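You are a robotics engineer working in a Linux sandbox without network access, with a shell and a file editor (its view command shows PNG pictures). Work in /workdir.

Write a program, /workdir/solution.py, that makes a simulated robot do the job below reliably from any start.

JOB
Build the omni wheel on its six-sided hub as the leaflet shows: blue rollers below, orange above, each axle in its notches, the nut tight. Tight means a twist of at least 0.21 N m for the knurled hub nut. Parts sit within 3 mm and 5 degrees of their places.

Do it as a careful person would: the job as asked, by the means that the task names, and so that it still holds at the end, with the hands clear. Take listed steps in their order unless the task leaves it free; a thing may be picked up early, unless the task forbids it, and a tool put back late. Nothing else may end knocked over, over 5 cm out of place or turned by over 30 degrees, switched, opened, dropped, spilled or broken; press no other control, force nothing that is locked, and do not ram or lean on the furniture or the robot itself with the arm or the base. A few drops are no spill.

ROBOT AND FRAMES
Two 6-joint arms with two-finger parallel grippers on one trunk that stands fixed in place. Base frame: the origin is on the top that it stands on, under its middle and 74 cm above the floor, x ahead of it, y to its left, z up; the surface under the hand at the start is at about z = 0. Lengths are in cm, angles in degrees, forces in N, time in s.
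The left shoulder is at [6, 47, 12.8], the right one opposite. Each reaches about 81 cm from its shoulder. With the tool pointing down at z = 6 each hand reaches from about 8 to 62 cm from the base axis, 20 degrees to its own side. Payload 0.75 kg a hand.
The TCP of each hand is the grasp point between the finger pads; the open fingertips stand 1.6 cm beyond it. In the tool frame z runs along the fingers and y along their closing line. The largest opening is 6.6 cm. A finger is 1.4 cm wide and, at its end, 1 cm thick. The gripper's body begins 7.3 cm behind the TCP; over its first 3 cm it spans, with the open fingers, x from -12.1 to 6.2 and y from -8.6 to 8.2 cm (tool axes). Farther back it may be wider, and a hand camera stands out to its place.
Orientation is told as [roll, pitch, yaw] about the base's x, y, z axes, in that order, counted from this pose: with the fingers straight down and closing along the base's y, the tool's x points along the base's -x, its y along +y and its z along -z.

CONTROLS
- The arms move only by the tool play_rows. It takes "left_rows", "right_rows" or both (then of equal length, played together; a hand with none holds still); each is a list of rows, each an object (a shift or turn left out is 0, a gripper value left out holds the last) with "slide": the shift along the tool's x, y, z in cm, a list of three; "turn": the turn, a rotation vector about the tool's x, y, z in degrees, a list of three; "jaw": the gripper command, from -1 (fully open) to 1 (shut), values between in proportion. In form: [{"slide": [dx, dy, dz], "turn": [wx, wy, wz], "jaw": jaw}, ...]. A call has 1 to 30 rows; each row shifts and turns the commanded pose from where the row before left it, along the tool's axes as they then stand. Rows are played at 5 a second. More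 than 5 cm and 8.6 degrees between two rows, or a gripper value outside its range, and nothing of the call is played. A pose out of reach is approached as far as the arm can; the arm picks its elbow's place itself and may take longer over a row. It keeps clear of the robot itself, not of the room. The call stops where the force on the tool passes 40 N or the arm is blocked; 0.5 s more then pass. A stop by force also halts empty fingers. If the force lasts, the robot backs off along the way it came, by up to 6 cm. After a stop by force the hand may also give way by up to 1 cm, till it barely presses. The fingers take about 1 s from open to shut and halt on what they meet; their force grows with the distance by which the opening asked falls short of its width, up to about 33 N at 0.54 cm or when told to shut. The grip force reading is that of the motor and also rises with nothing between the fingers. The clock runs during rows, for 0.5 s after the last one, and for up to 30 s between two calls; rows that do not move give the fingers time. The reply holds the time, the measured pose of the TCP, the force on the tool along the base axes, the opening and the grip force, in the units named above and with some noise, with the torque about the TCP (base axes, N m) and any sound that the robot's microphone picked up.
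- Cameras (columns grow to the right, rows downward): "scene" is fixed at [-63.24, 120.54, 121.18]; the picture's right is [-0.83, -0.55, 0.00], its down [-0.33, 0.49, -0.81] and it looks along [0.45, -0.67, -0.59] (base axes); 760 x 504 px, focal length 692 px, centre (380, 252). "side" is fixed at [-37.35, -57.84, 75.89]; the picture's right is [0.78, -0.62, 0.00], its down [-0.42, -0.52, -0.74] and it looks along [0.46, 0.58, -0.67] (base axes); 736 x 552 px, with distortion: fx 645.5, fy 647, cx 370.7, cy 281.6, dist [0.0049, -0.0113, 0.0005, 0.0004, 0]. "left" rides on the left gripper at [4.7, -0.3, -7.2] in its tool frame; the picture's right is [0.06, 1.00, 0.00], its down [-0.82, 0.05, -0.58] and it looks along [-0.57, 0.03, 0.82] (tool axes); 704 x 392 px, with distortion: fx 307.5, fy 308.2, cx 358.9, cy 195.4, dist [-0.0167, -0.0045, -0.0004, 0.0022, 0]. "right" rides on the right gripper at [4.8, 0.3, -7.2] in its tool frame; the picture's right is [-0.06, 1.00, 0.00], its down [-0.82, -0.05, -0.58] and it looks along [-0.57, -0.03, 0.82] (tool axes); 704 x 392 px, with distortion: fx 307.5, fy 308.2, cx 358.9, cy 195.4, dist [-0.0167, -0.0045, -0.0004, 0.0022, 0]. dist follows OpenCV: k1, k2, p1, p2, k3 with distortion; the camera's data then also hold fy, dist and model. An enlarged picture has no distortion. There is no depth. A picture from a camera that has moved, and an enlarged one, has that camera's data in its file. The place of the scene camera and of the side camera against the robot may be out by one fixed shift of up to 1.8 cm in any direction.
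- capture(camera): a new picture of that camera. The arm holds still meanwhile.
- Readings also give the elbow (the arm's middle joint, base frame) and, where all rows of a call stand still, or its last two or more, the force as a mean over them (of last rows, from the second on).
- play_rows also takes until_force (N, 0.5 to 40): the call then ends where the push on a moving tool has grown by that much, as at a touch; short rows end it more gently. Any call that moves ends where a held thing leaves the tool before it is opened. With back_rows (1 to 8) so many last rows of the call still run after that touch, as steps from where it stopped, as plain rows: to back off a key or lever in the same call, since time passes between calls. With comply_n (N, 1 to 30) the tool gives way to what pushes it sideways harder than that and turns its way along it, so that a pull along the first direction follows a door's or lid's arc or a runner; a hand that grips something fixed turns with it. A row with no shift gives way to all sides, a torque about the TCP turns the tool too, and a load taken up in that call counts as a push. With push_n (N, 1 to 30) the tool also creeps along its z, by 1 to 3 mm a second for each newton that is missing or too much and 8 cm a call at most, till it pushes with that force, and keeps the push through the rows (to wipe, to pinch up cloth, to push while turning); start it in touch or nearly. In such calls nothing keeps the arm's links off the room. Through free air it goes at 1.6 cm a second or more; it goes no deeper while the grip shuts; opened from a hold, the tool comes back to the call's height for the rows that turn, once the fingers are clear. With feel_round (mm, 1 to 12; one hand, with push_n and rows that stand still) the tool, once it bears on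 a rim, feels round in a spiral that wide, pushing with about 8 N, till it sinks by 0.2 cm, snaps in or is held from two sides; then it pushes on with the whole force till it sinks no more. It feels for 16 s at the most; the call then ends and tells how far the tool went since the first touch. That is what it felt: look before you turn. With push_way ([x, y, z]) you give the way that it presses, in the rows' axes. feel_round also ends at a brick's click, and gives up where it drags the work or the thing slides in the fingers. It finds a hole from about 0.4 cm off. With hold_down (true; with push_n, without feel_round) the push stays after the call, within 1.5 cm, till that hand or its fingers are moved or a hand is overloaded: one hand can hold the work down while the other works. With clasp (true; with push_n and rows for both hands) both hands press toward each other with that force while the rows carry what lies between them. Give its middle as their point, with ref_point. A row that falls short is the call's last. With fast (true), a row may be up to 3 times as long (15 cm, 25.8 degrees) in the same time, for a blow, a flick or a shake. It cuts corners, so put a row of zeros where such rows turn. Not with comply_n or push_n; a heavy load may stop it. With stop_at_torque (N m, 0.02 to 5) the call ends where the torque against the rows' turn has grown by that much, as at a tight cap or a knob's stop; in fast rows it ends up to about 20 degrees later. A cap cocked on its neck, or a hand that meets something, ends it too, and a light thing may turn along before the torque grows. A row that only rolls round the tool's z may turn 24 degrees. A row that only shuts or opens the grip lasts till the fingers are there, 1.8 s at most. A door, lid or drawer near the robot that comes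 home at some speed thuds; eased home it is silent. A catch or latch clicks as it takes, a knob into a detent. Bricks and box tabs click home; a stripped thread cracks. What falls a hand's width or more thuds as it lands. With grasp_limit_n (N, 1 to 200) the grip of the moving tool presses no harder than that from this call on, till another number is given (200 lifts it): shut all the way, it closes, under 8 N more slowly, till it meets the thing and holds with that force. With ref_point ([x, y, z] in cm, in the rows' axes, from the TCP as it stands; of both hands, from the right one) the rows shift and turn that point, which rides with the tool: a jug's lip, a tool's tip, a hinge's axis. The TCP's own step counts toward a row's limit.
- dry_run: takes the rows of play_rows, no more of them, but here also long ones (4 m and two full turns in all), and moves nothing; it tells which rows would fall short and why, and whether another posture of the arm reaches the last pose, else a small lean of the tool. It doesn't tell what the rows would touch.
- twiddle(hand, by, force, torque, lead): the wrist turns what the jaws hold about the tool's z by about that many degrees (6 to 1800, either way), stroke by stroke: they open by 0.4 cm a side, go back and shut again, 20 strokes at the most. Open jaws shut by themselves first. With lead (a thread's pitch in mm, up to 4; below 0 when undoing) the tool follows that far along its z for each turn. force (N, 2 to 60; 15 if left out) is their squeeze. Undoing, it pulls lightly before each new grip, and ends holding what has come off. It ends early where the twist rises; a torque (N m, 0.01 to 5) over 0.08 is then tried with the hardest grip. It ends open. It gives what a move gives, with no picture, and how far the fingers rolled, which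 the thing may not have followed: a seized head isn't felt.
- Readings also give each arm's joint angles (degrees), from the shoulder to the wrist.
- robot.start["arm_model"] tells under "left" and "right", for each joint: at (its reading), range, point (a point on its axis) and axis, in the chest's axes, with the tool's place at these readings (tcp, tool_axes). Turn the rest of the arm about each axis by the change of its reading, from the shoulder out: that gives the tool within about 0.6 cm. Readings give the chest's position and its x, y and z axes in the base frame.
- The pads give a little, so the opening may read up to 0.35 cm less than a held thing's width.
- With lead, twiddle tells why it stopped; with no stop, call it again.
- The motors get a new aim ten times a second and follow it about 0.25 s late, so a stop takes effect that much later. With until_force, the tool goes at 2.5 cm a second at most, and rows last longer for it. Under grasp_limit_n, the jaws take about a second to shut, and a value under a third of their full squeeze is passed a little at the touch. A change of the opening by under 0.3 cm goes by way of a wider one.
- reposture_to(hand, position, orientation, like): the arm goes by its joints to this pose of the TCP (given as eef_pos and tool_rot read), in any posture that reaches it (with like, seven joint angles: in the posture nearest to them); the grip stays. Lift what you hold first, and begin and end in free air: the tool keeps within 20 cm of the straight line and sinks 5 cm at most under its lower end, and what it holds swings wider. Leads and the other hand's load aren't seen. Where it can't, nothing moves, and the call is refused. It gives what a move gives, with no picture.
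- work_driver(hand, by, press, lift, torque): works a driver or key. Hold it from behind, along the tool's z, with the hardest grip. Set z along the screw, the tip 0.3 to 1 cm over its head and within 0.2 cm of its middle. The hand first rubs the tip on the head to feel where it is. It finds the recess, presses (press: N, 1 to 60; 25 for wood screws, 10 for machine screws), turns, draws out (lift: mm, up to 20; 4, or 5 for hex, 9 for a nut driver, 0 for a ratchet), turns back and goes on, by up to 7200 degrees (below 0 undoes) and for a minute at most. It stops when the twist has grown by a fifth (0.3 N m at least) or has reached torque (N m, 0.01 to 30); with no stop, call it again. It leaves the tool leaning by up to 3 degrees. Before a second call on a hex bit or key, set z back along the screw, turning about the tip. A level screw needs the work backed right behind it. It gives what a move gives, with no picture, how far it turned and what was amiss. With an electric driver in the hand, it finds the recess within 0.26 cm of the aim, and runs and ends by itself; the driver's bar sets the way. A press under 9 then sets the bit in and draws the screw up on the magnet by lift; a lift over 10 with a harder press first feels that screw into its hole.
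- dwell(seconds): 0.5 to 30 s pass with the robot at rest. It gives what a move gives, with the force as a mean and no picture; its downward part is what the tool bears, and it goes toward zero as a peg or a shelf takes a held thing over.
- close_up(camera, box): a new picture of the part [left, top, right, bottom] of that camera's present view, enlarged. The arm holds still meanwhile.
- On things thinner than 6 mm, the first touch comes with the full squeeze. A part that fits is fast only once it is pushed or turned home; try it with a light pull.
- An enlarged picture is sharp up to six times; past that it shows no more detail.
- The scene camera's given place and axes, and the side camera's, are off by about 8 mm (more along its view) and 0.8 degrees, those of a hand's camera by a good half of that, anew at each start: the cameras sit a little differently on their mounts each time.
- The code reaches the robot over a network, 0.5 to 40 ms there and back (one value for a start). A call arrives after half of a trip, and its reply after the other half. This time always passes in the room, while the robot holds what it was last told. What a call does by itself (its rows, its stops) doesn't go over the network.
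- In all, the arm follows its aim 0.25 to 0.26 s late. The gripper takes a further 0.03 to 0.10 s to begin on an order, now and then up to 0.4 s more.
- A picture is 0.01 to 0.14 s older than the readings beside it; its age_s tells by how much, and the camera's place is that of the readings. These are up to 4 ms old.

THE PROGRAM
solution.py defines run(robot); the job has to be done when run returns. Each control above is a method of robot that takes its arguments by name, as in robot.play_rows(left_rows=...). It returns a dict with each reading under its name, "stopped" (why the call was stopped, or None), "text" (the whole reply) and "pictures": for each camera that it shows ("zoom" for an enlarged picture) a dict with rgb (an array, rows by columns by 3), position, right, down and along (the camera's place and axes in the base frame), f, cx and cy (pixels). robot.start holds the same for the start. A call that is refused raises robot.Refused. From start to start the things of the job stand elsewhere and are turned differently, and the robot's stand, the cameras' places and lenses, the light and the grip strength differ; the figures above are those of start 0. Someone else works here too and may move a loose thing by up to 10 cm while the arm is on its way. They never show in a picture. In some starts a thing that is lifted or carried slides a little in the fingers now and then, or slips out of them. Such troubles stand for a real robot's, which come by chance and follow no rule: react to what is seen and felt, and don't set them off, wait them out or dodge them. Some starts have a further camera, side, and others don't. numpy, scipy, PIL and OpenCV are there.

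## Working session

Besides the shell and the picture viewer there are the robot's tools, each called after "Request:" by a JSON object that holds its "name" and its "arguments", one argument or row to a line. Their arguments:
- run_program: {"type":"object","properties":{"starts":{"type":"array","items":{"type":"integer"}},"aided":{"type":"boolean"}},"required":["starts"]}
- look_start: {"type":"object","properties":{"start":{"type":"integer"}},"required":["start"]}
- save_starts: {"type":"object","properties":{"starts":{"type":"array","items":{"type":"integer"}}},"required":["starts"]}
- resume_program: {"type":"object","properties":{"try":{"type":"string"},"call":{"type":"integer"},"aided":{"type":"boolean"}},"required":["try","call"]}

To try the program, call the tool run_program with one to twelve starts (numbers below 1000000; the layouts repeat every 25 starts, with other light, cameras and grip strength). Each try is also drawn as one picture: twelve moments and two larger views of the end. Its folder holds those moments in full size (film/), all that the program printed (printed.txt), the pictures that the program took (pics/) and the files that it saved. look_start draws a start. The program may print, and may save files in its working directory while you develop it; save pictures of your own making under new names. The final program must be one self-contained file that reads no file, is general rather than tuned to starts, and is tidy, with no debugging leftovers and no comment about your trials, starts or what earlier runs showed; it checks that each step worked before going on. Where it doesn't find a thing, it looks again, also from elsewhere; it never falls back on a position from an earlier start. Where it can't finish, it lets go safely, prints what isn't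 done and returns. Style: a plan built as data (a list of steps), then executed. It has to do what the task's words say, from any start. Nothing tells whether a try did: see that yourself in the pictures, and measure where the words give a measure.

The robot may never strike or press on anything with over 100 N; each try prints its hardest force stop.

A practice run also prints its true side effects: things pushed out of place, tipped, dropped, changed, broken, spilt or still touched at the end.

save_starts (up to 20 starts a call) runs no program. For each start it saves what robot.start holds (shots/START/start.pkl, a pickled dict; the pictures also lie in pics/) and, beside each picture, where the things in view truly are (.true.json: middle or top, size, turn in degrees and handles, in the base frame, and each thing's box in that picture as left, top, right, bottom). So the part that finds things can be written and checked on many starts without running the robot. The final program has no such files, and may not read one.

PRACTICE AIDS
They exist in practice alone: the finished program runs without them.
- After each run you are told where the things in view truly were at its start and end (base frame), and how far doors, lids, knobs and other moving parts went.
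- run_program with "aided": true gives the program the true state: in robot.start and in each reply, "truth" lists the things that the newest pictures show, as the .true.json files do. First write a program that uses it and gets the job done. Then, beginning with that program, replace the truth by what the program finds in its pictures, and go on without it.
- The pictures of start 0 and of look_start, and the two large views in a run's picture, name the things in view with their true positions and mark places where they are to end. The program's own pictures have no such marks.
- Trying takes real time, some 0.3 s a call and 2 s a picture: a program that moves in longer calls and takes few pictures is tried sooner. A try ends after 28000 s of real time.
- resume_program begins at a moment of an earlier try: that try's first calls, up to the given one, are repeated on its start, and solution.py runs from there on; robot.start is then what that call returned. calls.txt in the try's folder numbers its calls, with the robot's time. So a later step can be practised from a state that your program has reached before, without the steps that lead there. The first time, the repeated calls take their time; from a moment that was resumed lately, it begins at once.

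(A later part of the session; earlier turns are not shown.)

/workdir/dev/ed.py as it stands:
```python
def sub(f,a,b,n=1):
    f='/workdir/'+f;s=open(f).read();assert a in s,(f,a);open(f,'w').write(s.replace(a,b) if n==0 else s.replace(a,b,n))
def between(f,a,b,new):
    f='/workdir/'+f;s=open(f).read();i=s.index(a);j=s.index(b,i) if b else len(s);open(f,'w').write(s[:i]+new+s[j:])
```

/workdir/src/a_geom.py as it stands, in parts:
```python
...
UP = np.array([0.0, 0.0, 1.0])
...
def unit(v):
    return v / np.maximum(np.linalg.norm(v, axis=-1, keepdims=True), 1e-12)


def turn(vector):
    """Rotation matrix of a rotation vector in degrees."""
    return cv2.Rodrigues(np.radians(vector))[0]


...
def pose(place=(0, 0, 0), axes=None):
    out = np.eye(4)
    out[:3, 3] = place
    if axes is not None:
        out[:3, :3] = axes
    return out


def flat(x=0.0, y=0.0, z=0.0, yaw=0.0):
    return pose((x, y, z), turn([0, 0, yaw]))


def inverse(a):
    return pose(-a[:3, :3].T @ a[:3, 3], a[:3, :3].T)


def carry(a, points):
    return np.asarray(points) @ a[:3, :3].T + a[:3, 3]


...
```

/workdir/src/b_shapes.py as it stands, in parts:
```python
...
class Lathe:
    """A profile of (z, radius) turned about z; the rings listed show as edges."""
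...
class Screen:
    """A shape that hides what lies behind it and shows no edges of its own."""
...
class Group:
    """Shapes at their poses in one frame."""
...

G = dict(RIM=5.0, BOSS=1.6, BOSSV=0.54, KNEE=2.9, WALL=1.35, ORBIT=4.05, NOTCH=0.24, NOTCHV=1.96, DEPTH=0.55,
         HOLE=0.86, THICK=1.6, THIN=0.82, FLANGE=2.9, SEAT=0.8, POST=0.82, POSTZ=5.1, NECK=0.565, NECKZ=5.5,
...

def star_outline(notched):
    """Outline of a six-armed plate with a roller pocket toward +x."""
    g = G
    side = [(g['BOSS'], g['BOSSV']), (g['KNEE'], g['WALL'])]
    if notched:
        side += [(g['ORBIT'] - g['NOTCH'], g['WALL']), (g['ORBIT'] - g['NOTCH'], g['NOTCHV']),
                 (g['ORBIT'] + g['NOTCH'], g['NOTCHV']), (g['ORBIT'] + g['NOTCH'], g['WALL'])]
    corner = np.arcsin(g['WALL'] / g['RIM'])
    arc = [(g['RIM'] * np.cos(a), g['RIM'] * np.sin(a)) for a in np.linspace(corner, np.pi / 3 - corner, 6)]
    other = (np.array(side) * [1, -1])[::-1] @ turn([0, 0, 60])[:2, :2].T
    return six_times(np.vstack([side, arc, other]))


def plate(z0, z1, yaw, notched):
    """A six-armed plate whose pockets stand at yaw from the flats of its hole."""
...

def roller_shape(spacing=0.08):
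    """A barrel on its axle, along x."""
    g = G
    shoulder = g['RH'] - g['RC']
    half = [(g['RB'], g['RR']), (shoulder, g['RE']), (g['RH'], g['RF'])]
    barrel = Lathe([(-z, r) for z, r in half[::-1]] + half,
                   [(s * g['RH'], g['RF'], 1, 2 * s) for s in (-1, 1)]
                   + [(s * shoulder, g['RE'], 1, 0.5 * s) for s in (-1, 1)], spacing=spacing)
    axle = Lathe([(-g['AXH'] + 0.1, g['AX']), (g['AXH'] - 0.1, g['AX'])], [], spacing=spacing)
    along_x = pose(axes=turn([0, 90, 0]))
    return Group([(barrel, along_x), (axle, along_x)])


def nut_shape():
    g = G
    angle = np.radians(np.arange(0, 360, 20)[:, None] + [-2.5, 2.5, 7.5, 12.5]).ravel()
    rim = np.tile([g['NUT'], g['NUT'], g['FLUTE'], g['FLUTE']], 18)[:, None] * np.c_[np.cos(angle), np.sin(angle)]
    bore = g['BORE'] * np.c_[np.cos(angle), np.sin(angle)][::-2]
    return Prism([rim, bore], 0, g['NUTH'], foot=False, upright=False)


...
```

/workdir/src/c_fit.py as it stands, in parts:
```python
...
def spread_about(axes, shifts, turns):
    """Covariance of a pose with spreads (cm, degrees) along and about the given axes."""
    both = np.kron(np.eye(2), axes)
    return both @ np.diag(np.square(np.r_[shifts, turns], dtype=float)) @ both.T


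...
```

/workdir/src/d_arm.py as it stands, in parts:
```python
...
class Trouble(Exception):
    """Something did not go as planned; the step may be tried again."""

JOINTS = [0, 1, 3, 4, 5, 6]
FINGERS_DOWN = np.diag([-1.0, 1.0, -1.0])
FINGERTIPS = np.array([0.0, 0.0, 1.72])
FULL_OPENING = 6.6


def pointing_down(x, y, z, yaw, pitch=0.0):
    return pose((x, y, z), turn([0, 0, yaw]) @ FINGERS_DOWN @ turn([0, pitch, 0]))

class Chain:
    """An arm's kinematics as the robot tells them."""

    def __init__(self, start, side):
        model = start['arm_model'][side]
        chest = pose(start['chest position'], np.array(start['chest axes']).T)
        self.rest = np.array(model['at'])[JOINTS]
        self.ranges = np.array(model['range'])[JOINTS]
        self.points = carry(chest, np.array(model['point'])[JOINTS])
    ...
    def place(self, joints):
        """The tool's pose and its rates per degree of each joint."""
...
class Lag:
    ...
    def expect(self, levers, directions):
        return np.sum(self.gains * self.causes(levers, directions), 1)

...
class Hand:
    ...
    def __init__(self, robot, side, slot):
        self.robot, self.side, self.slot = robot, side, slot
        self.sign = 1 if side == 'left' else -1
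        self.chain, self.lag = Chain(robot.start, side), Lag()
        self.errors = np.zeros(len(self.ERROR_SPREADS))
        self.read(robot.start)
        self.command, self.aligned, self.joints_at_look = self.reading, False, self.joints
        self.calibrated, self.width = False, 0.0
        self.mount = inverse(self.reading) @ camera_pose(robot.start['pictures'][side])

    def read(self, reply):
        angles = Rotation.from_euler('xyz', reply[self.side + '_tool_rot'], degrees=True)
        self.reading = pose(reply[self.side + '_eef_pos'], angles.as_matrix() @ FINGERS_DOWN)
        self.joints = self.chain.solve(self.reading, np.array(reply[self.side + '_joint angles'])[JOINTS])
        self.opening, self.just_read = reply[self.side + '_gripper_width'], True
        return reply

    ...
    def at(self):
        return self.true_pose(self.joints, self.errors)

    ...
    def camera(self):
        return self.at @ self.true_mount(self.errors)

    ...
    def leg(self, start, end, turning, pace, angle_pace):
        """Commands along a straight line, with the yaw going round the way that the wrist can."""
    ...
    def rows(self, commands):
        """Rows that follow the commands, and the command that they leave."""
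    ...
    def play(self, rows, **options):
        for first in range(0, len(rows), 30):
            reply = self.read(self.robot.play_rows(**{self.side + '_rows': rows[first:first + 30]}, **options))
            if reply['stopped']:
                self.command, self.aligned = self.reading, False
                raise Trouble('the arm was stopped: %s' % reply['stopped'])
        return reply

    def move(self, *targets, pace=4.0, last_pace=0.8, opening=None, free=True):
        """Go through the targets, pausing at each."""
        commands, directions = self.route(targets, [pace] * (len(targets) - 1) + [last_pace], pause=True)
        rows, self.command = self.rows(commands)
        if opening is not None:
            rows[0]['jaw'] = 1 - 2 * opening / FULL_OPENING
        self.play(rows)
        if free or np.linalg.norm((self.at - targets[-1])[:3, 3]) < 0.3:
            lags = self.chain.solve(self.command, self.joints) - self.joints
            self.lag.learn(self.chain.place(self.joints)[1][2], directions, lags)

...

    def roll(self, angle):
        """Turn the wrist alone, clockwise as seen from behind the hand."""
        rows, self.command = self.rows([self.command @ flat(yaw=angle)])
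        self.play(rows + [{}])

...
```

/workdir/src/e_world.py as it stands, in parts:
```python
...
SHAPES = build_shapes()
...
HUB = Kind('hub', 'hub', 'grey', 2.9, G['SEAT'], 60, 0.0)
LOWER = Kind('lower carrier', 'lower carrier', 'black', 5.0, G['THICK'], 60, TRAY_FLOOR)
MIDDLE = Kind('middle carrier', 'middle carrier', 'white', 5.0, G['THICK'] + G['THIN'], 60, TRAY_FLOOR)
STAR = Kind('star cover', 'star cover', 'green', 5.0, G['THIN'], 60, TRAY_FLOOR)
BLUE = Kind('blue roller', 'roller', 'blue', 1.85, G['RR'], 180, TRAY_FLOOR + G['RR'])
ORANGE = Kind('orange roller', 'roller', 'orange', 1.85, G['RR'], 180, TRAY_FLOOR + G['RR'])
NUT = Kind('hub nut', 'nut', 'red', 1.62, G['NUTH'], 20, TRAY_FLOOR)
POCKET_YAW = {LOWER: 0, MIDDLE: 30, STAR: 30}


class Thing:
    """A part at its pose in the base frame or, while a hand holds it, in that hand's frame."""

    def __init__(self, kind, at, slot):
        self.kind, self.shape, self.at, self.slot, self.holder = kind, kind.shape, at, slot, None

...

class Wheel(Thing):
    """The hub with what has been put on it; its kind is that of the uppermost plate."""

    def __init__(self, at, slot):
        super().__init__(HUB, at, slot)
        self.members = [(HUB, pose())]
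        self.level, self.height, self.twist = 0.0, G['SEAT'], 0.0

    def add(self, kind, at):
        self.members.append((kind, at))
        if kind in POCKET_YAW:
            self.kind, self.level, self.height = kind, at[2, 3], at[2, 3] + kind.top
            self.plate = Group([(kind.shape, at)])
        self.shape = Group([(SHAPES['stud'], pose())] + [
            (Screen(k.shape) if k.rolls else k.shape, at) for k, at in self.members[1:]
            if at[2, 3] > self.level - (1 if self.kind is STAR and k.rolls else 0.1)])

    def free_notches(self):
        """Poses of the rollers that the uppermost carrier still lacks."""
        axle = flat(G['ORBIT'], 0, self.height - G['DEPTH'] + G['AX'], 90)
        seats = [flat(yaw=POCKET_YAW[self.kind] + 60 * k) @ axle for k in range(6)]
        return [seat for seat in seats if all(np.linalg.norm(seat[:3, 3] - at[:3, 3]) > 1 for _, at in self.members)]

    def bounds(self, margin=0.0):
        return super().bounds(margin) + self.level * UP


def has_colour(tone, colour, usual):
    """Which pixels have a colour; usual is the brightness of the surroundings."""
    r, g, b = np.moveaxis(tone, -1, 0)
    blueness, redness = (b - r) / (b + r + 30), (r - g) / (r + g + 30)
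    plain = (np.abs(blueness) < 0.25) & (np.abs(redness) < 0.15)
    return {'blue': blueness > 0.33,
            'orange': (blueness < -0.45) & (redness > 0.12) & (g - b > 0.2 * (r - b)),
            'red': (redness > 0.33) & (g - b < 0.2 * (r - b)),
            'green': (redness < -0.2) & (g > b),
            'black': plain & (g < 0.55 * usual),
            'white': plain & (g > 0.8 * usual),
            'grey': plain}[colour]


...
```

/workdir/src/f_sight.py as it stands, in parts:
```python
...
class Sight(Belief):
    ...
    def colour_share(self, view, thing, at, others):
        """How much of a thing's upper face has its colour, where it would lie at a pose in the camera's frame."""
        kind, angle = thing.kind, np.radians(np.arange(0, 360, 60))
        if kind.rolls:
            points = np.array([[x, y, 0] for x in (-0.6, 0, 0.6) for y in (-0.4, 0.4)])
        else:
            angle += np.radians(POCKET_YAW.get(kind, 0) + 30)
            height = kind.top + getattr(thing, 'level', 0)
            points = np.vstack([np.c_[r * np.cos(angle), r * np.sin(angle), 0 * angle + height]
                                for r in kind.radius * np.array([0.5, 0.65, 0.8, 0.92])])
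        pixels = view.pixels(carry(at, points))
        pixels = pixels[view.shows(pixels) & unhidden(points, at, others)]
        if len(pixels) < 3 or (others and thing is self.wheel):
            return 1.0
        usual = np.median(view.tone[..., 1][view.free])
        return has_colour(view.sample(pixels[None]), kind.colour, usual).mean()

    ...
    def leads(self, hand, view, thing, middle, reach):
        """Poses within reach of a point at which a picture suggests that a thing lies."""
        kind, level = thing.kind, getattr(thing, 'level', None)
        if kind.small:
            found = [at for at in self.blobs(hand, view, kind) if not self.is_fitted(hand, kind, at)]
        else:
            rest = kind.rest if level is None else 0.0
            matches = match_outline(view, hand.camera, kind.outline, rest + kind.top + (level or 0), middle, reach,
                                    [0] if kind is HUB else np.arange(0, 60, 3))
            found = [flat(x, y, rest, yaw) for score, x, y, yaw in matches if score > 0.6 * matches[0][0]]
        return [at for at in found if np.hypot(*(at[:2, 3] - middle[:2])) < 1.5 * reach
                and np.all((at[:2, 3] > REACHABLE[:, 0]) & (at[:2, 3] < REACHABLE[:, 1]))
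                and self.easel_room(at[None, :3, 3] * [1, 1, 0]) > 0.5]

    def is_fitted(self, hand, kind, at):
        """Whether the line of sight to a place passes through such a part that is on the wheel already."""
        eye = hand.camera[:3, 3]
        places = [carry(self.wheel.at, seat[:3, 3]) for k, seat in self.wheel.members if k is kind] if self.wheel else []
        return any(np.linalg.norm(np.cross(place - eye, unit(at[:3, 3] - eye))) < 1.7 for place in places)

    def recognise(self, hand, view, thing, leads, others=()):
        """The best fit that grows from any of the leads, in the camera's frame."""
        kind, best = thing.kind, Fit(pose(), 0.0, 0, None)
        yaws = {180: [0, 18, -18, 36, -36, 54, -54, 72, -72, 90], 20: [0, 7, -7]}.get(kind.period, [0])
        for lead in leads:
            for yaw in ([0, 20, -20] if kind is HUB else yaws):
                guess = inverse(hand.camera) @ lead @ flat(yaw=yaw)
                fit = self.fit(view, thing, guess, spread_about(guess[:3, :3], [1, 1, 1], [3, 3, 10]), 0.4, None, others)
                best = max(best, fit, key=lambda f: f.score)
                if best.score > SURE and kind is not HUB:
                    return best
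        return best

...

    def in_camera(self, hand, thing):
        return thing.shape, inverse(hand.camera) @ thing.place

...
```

```bash
cd /workdir; cp -r src /workdir/dev/src_v1; python - <<'E'
import sys,re;sys.path.insert(0,'dev')
from ed import *
names=dict(RIM='PLATE_RADIUS',BOSS='BOSS_RADIUS',BOSSV='BOSS_HALF',KNEE='KNEE_RADIUS',WALL='POCKET_HALF',ORBIT='ORBIT',NOTCH='NOTCH_HALF',NOTCHV='NOTCH_END',DEPTH='NOTCH_DEPTH',HOLE='HOLE_APOTHEM',THICK='CARRIER',THIN='COVER',FLANGE='FLANGE_RADIUS',SEAT='FLANGE_TOP',POST='POST_APOTHEM',POSTZ='POST_TOP',NECK='NECK_APOTHEM',NECKZ='NECK_TOP',STUD='STUD_RADIUS',TOP='STUD_TOP',RR='ROLLER_RADIUS',AX='AXLE_RADIUS',AXH='AXLE_HALF',NUT='NUT_RADIUS',FLUTE='FLUTE_RADIUS',NUTH='NUT_HEIGHT',BORE='BORE_RADIUS')
b='src/b_shapes.py'
between(b,"G = dict(","def star_outline",'''PLATE_RADIUS, CARRIER, COVER, HOLE_APOTHEM = 5.0, 1.6, 0.82, 0.86
BOSS_RADIUS, BOSS_HALF, KNEE_RADIUS, POCKET_HALF = 1.6, 0.54, 2.9, 1.35
ORBIT, NOTCH_HALF, NOTCH_END, NOTCH_DEPTH = 4.05, 0.24, 1.96, 0.55
FLANGE_RADIUS, FLANGE_TOP, POST_APOTHEM, POST_TOP = 2.9, 0.8, 0.82, 5.1
NECK_APOTHEM, NECK_TOP, STUD_RADIUS, STUD_TOP, THREAD_PITCH = 0.565, 5.5, 0.4, 6.9, 0.125
ROLLER_RADIUS, AXLE_RADIUS, AXLE_HALF = 1.1, 0.2, 1.85
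NUT_RADIUS, FLUTE_RADIUS, BORE_RADIUS, NUT_HEIGHT = 1.62, 1.53, 0.44, 1.4


''')
between(b,"def roller_shape","def nut_shape",'''def roller_shape():
    """A barrel on its axle, along x."""
    belly, shoulder, face = half = [(0.4, ROLLER_RADIUS), (1.11, 0.98), (1.21, 0.865)]
    rings = [(side * z, r, 1, side * slant) for (z, r), slant in ((face, 2), (shoulder, 0.5)) for side in (-1, 1)]
    barrel = Lathe([(-z, r) for z, r in half[::-1]] + half, rings, spacing=0.08)
    axle = Lathe([(side * (AXLE_HALF - 0.1), AXLE_RADIUS) for side in (-1, 1)], [], spacing=0.08)
    along_x = pose(axes=turn([0, 90, 0]))
    return Group([(barrel, along_x), (axle, along_x)])


''')
sub(b,"belly, shoulder, face = half =","_, shoulder, face = half =")
for f in ('b_shapes','e_world','f_sight','g_job'):
    p='/workdir/src/%s.py'%f;s=open(p).read()
    s=re.sub(r"\b[gG]\['(\w+)'\]",lambda m:names[m.group(1)],s).replace("    g = G\n","")
    open(p,'w').write(s)

d='src/d_arm.py'
sub(d,"FULL_OPENING = 6.6\n","FULL_OPENING = 6.6\n# N m per degree that a joint is held off its command\nJOINT_STIFFNESS = np.radians([43, 265, 227, 10.4, 37, 10.4])\n")
sub(d,"self.calibrated, self.width = False, 0.0","self.calibrated, self.load, self.width = False, None, 0.0")
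between(d,"    def roll(self",None,'''    def roll(self, angle, pace=20.0, **options):
        """Turn the wrist alone, clockwise as seen from behind the hand."""
        count = int(np.ceil(abs(angle) / pace))
        rows, self.command = self.rows([self.command @ flat(yaw=angle * (k + 1) / count) for k in range(count)])
        self.play(rows, **options)

    def holding_command(self, force):
        """The command under which the hand stays where it is and bears straight down with a force."""
        levers = self.chain.place(self.joints)[1][2]
        torques = -force * np.degrees(levers) / 100
        return self.chain.place(self.joints + self.lag.expect(levers, np.zeros(6)) + torques / JOINT_STIFFNESS)[0]

    def press(self, force):
        rows, self.command = self.rows(self.leg(self.command, self.holding_command(force), 0, 0.6, 8))
        self.play(rows + [{}])

    def open_to(self, opening):
        self.play([{'jaw': jaw_for(opening)}, {}])

    def align_command(self):
        """Go by the joints to where the hand is, so that the commanded pose is known exactly."""
        self.command = self.holding_command(0)
        angles = Rotation.from_matrix(self.command[:3, :3] @ FINGERS_DOWN).as_euler('xyz', degrees=True)
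        self.read(self.robot.reposture_to(hand=self.side, position=self.command[:3, 3].tolist(),
                                          orientation=angles.tolist()))
        self.aligned = True
''')
sub(d,"rows[0]['jaw'] = 1 - 2 * opening / FULL_OPENING","rows[0]['jaw'] = jaw_for(opening)")
sub(d,"class Chain:",'''def jaw_for(opening):
    return float(np.clip(1 - 2 * opening / FULL_OPENING, -1, 1))


class Chain:''')
sub(d,'''JOINTS = [0''','''class Stopped(Trouble):
    """The robot ended a move early."""


JOINTS = [0''')
sub(d,"raise Trouble('the arm was stopped: %s' % reply['stopped'])","raise Stopped(reply['stopped'])")

e='src/e_world.py'
between(e,"class Wheel(Thing)","def has_colour",'''class Wheel(Thing):
    """The hub with what has been put on it. It has the kind and the yaw of its uppermost plate."""

    def __init__(self, slot):
        super().__init__(HUB, pose(), slot)
        self.plates, self.rollers, self.twist = [], {BLUE: set(), ORANGE: set()}, 0.0
        self.rebuild()

    def rebuild(self):
        stack = [HUB] + self.plates
        self.kind, self.height = stack[-1], sum(kind.top for kind in stack)
        self.level = self.height - self.kind.top
        self.bare = self.shape = HUB.shape
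        if self.plates:
            self.plate = Group([(self.kind.shape, flat(z=self.level))])
            self.bare = Group([(SHAPES['stud'], pose()), (self.plate, pose())])
            kind = BLUE if self.kind is LOWER else ORANGE
            self.shape = Group([(self.bare, pose())] + [(Screen(kind.shape), SEATS[kind][k]) for k in self.rollers[kind]])

    def bounds(self, margin=0.0):
        return super().bounds(margin) + self.level * UP


''')
sub(e,"POCKET_YAW = {LOWER: 0, MIDDLE: 30, STAR: 30}\n","""POCKET_YAW = {LOWER: 0, MIDDLE: 30, STAR: 30}
# the rollers' poses in the wheel's frame, with y toward the hub
SEATS = {kind: [flat(yaw=POCKET_YAW[carrier] + 60 * k) @ flat(ORBIT, 0, top - NOTCH_DEPTH + AXLE_RADIUS, 90)
                for k in range(6)]
         for kind, carrier, top in ((BLUE, LOWER, FLANGE_TOP + LOWER.top),
                                    (ORANGE, MIDDLE, FLANGE_TOP + LOWER.top + MIDDLE.top))}
""")
sub(e,"self.kind, self.shape, self.at, self.slot, self.holder = kind, kind.shape, at, slot, None","self.kind, self.shape, self.at, self.slot = kind, kind.shape, at, slot\n        self.holder, self.level = None, 0.0")
f='src/f_sight.py'
sub(f,"kind.top + getattr(thing, 'level', 0)","kind.top + thing.level")
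sub(f,"[[x, y, 0] for x in (-0.6, 0, 0.6) for y in (-0.4, 0.4)]","[[x, y, 0.55] for x in (-0.6, 0, 0.6) for y in (-0.35, 0.35)]")
sub(f,"kind, level = thing.kind, getattr(thing, 'level', None)","kind = thing.kind")
sub(f,"rest = kind.rest if level is None else 0.0","rest = 0.0 if isinstance(thing, Wheel) else kind.rest")
sub(f,"rest + kind.top + (level or 0)","rest + kind.top + thing.level")
between(f,"        eye = hand.camera[:3, 3]\n        places","    def recognise",'''        eye = hand.camera[:3, 3]
        fitted = self.wheel.rollers.get(kind, ()) if self.wheel else ()
        places = [carry(self.wheel.at, SEATS[kind][k][:3, 3]) for k in fitted]
        return any(np.linalg.norm(np.cross(place - eye, unit(at[:3, 3] - eye))) < 1.7 for place in places)

''')
sub(f,"    def in_camera(self",'''    def roller_is_home(self, view, kind, seat, wheel_at):
        """Whether a picture shows both ends of a roller's axle down in the notches of a seat."""
        guess = wheel_at @ seat
        spread = spread_about(guess[:3, :3], [0.12, 0.12, 0.15], [1, 3, 3])
        fit = self.fit(view, Thing(kind, pose(), None), guess, spread, 0.25, others=[(self.wheel.bare, wheel_at)])
        ends = carry(inverse(guess) @ fit.at, [[-1.55, 0, 0], [1.55, 0, 0]])
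        return fit.score > 0.6 and np.all(np.abs(ends[:, 1:]) < [0.2, 0.25])

    def in_camera(self''')
E
grep -n "G\[" src/*.py; sed -n '/^def star_outline/,/^def roller_shape/p' src/b_shapes.py | awk 'length>120'
```

```text
(no output)
```

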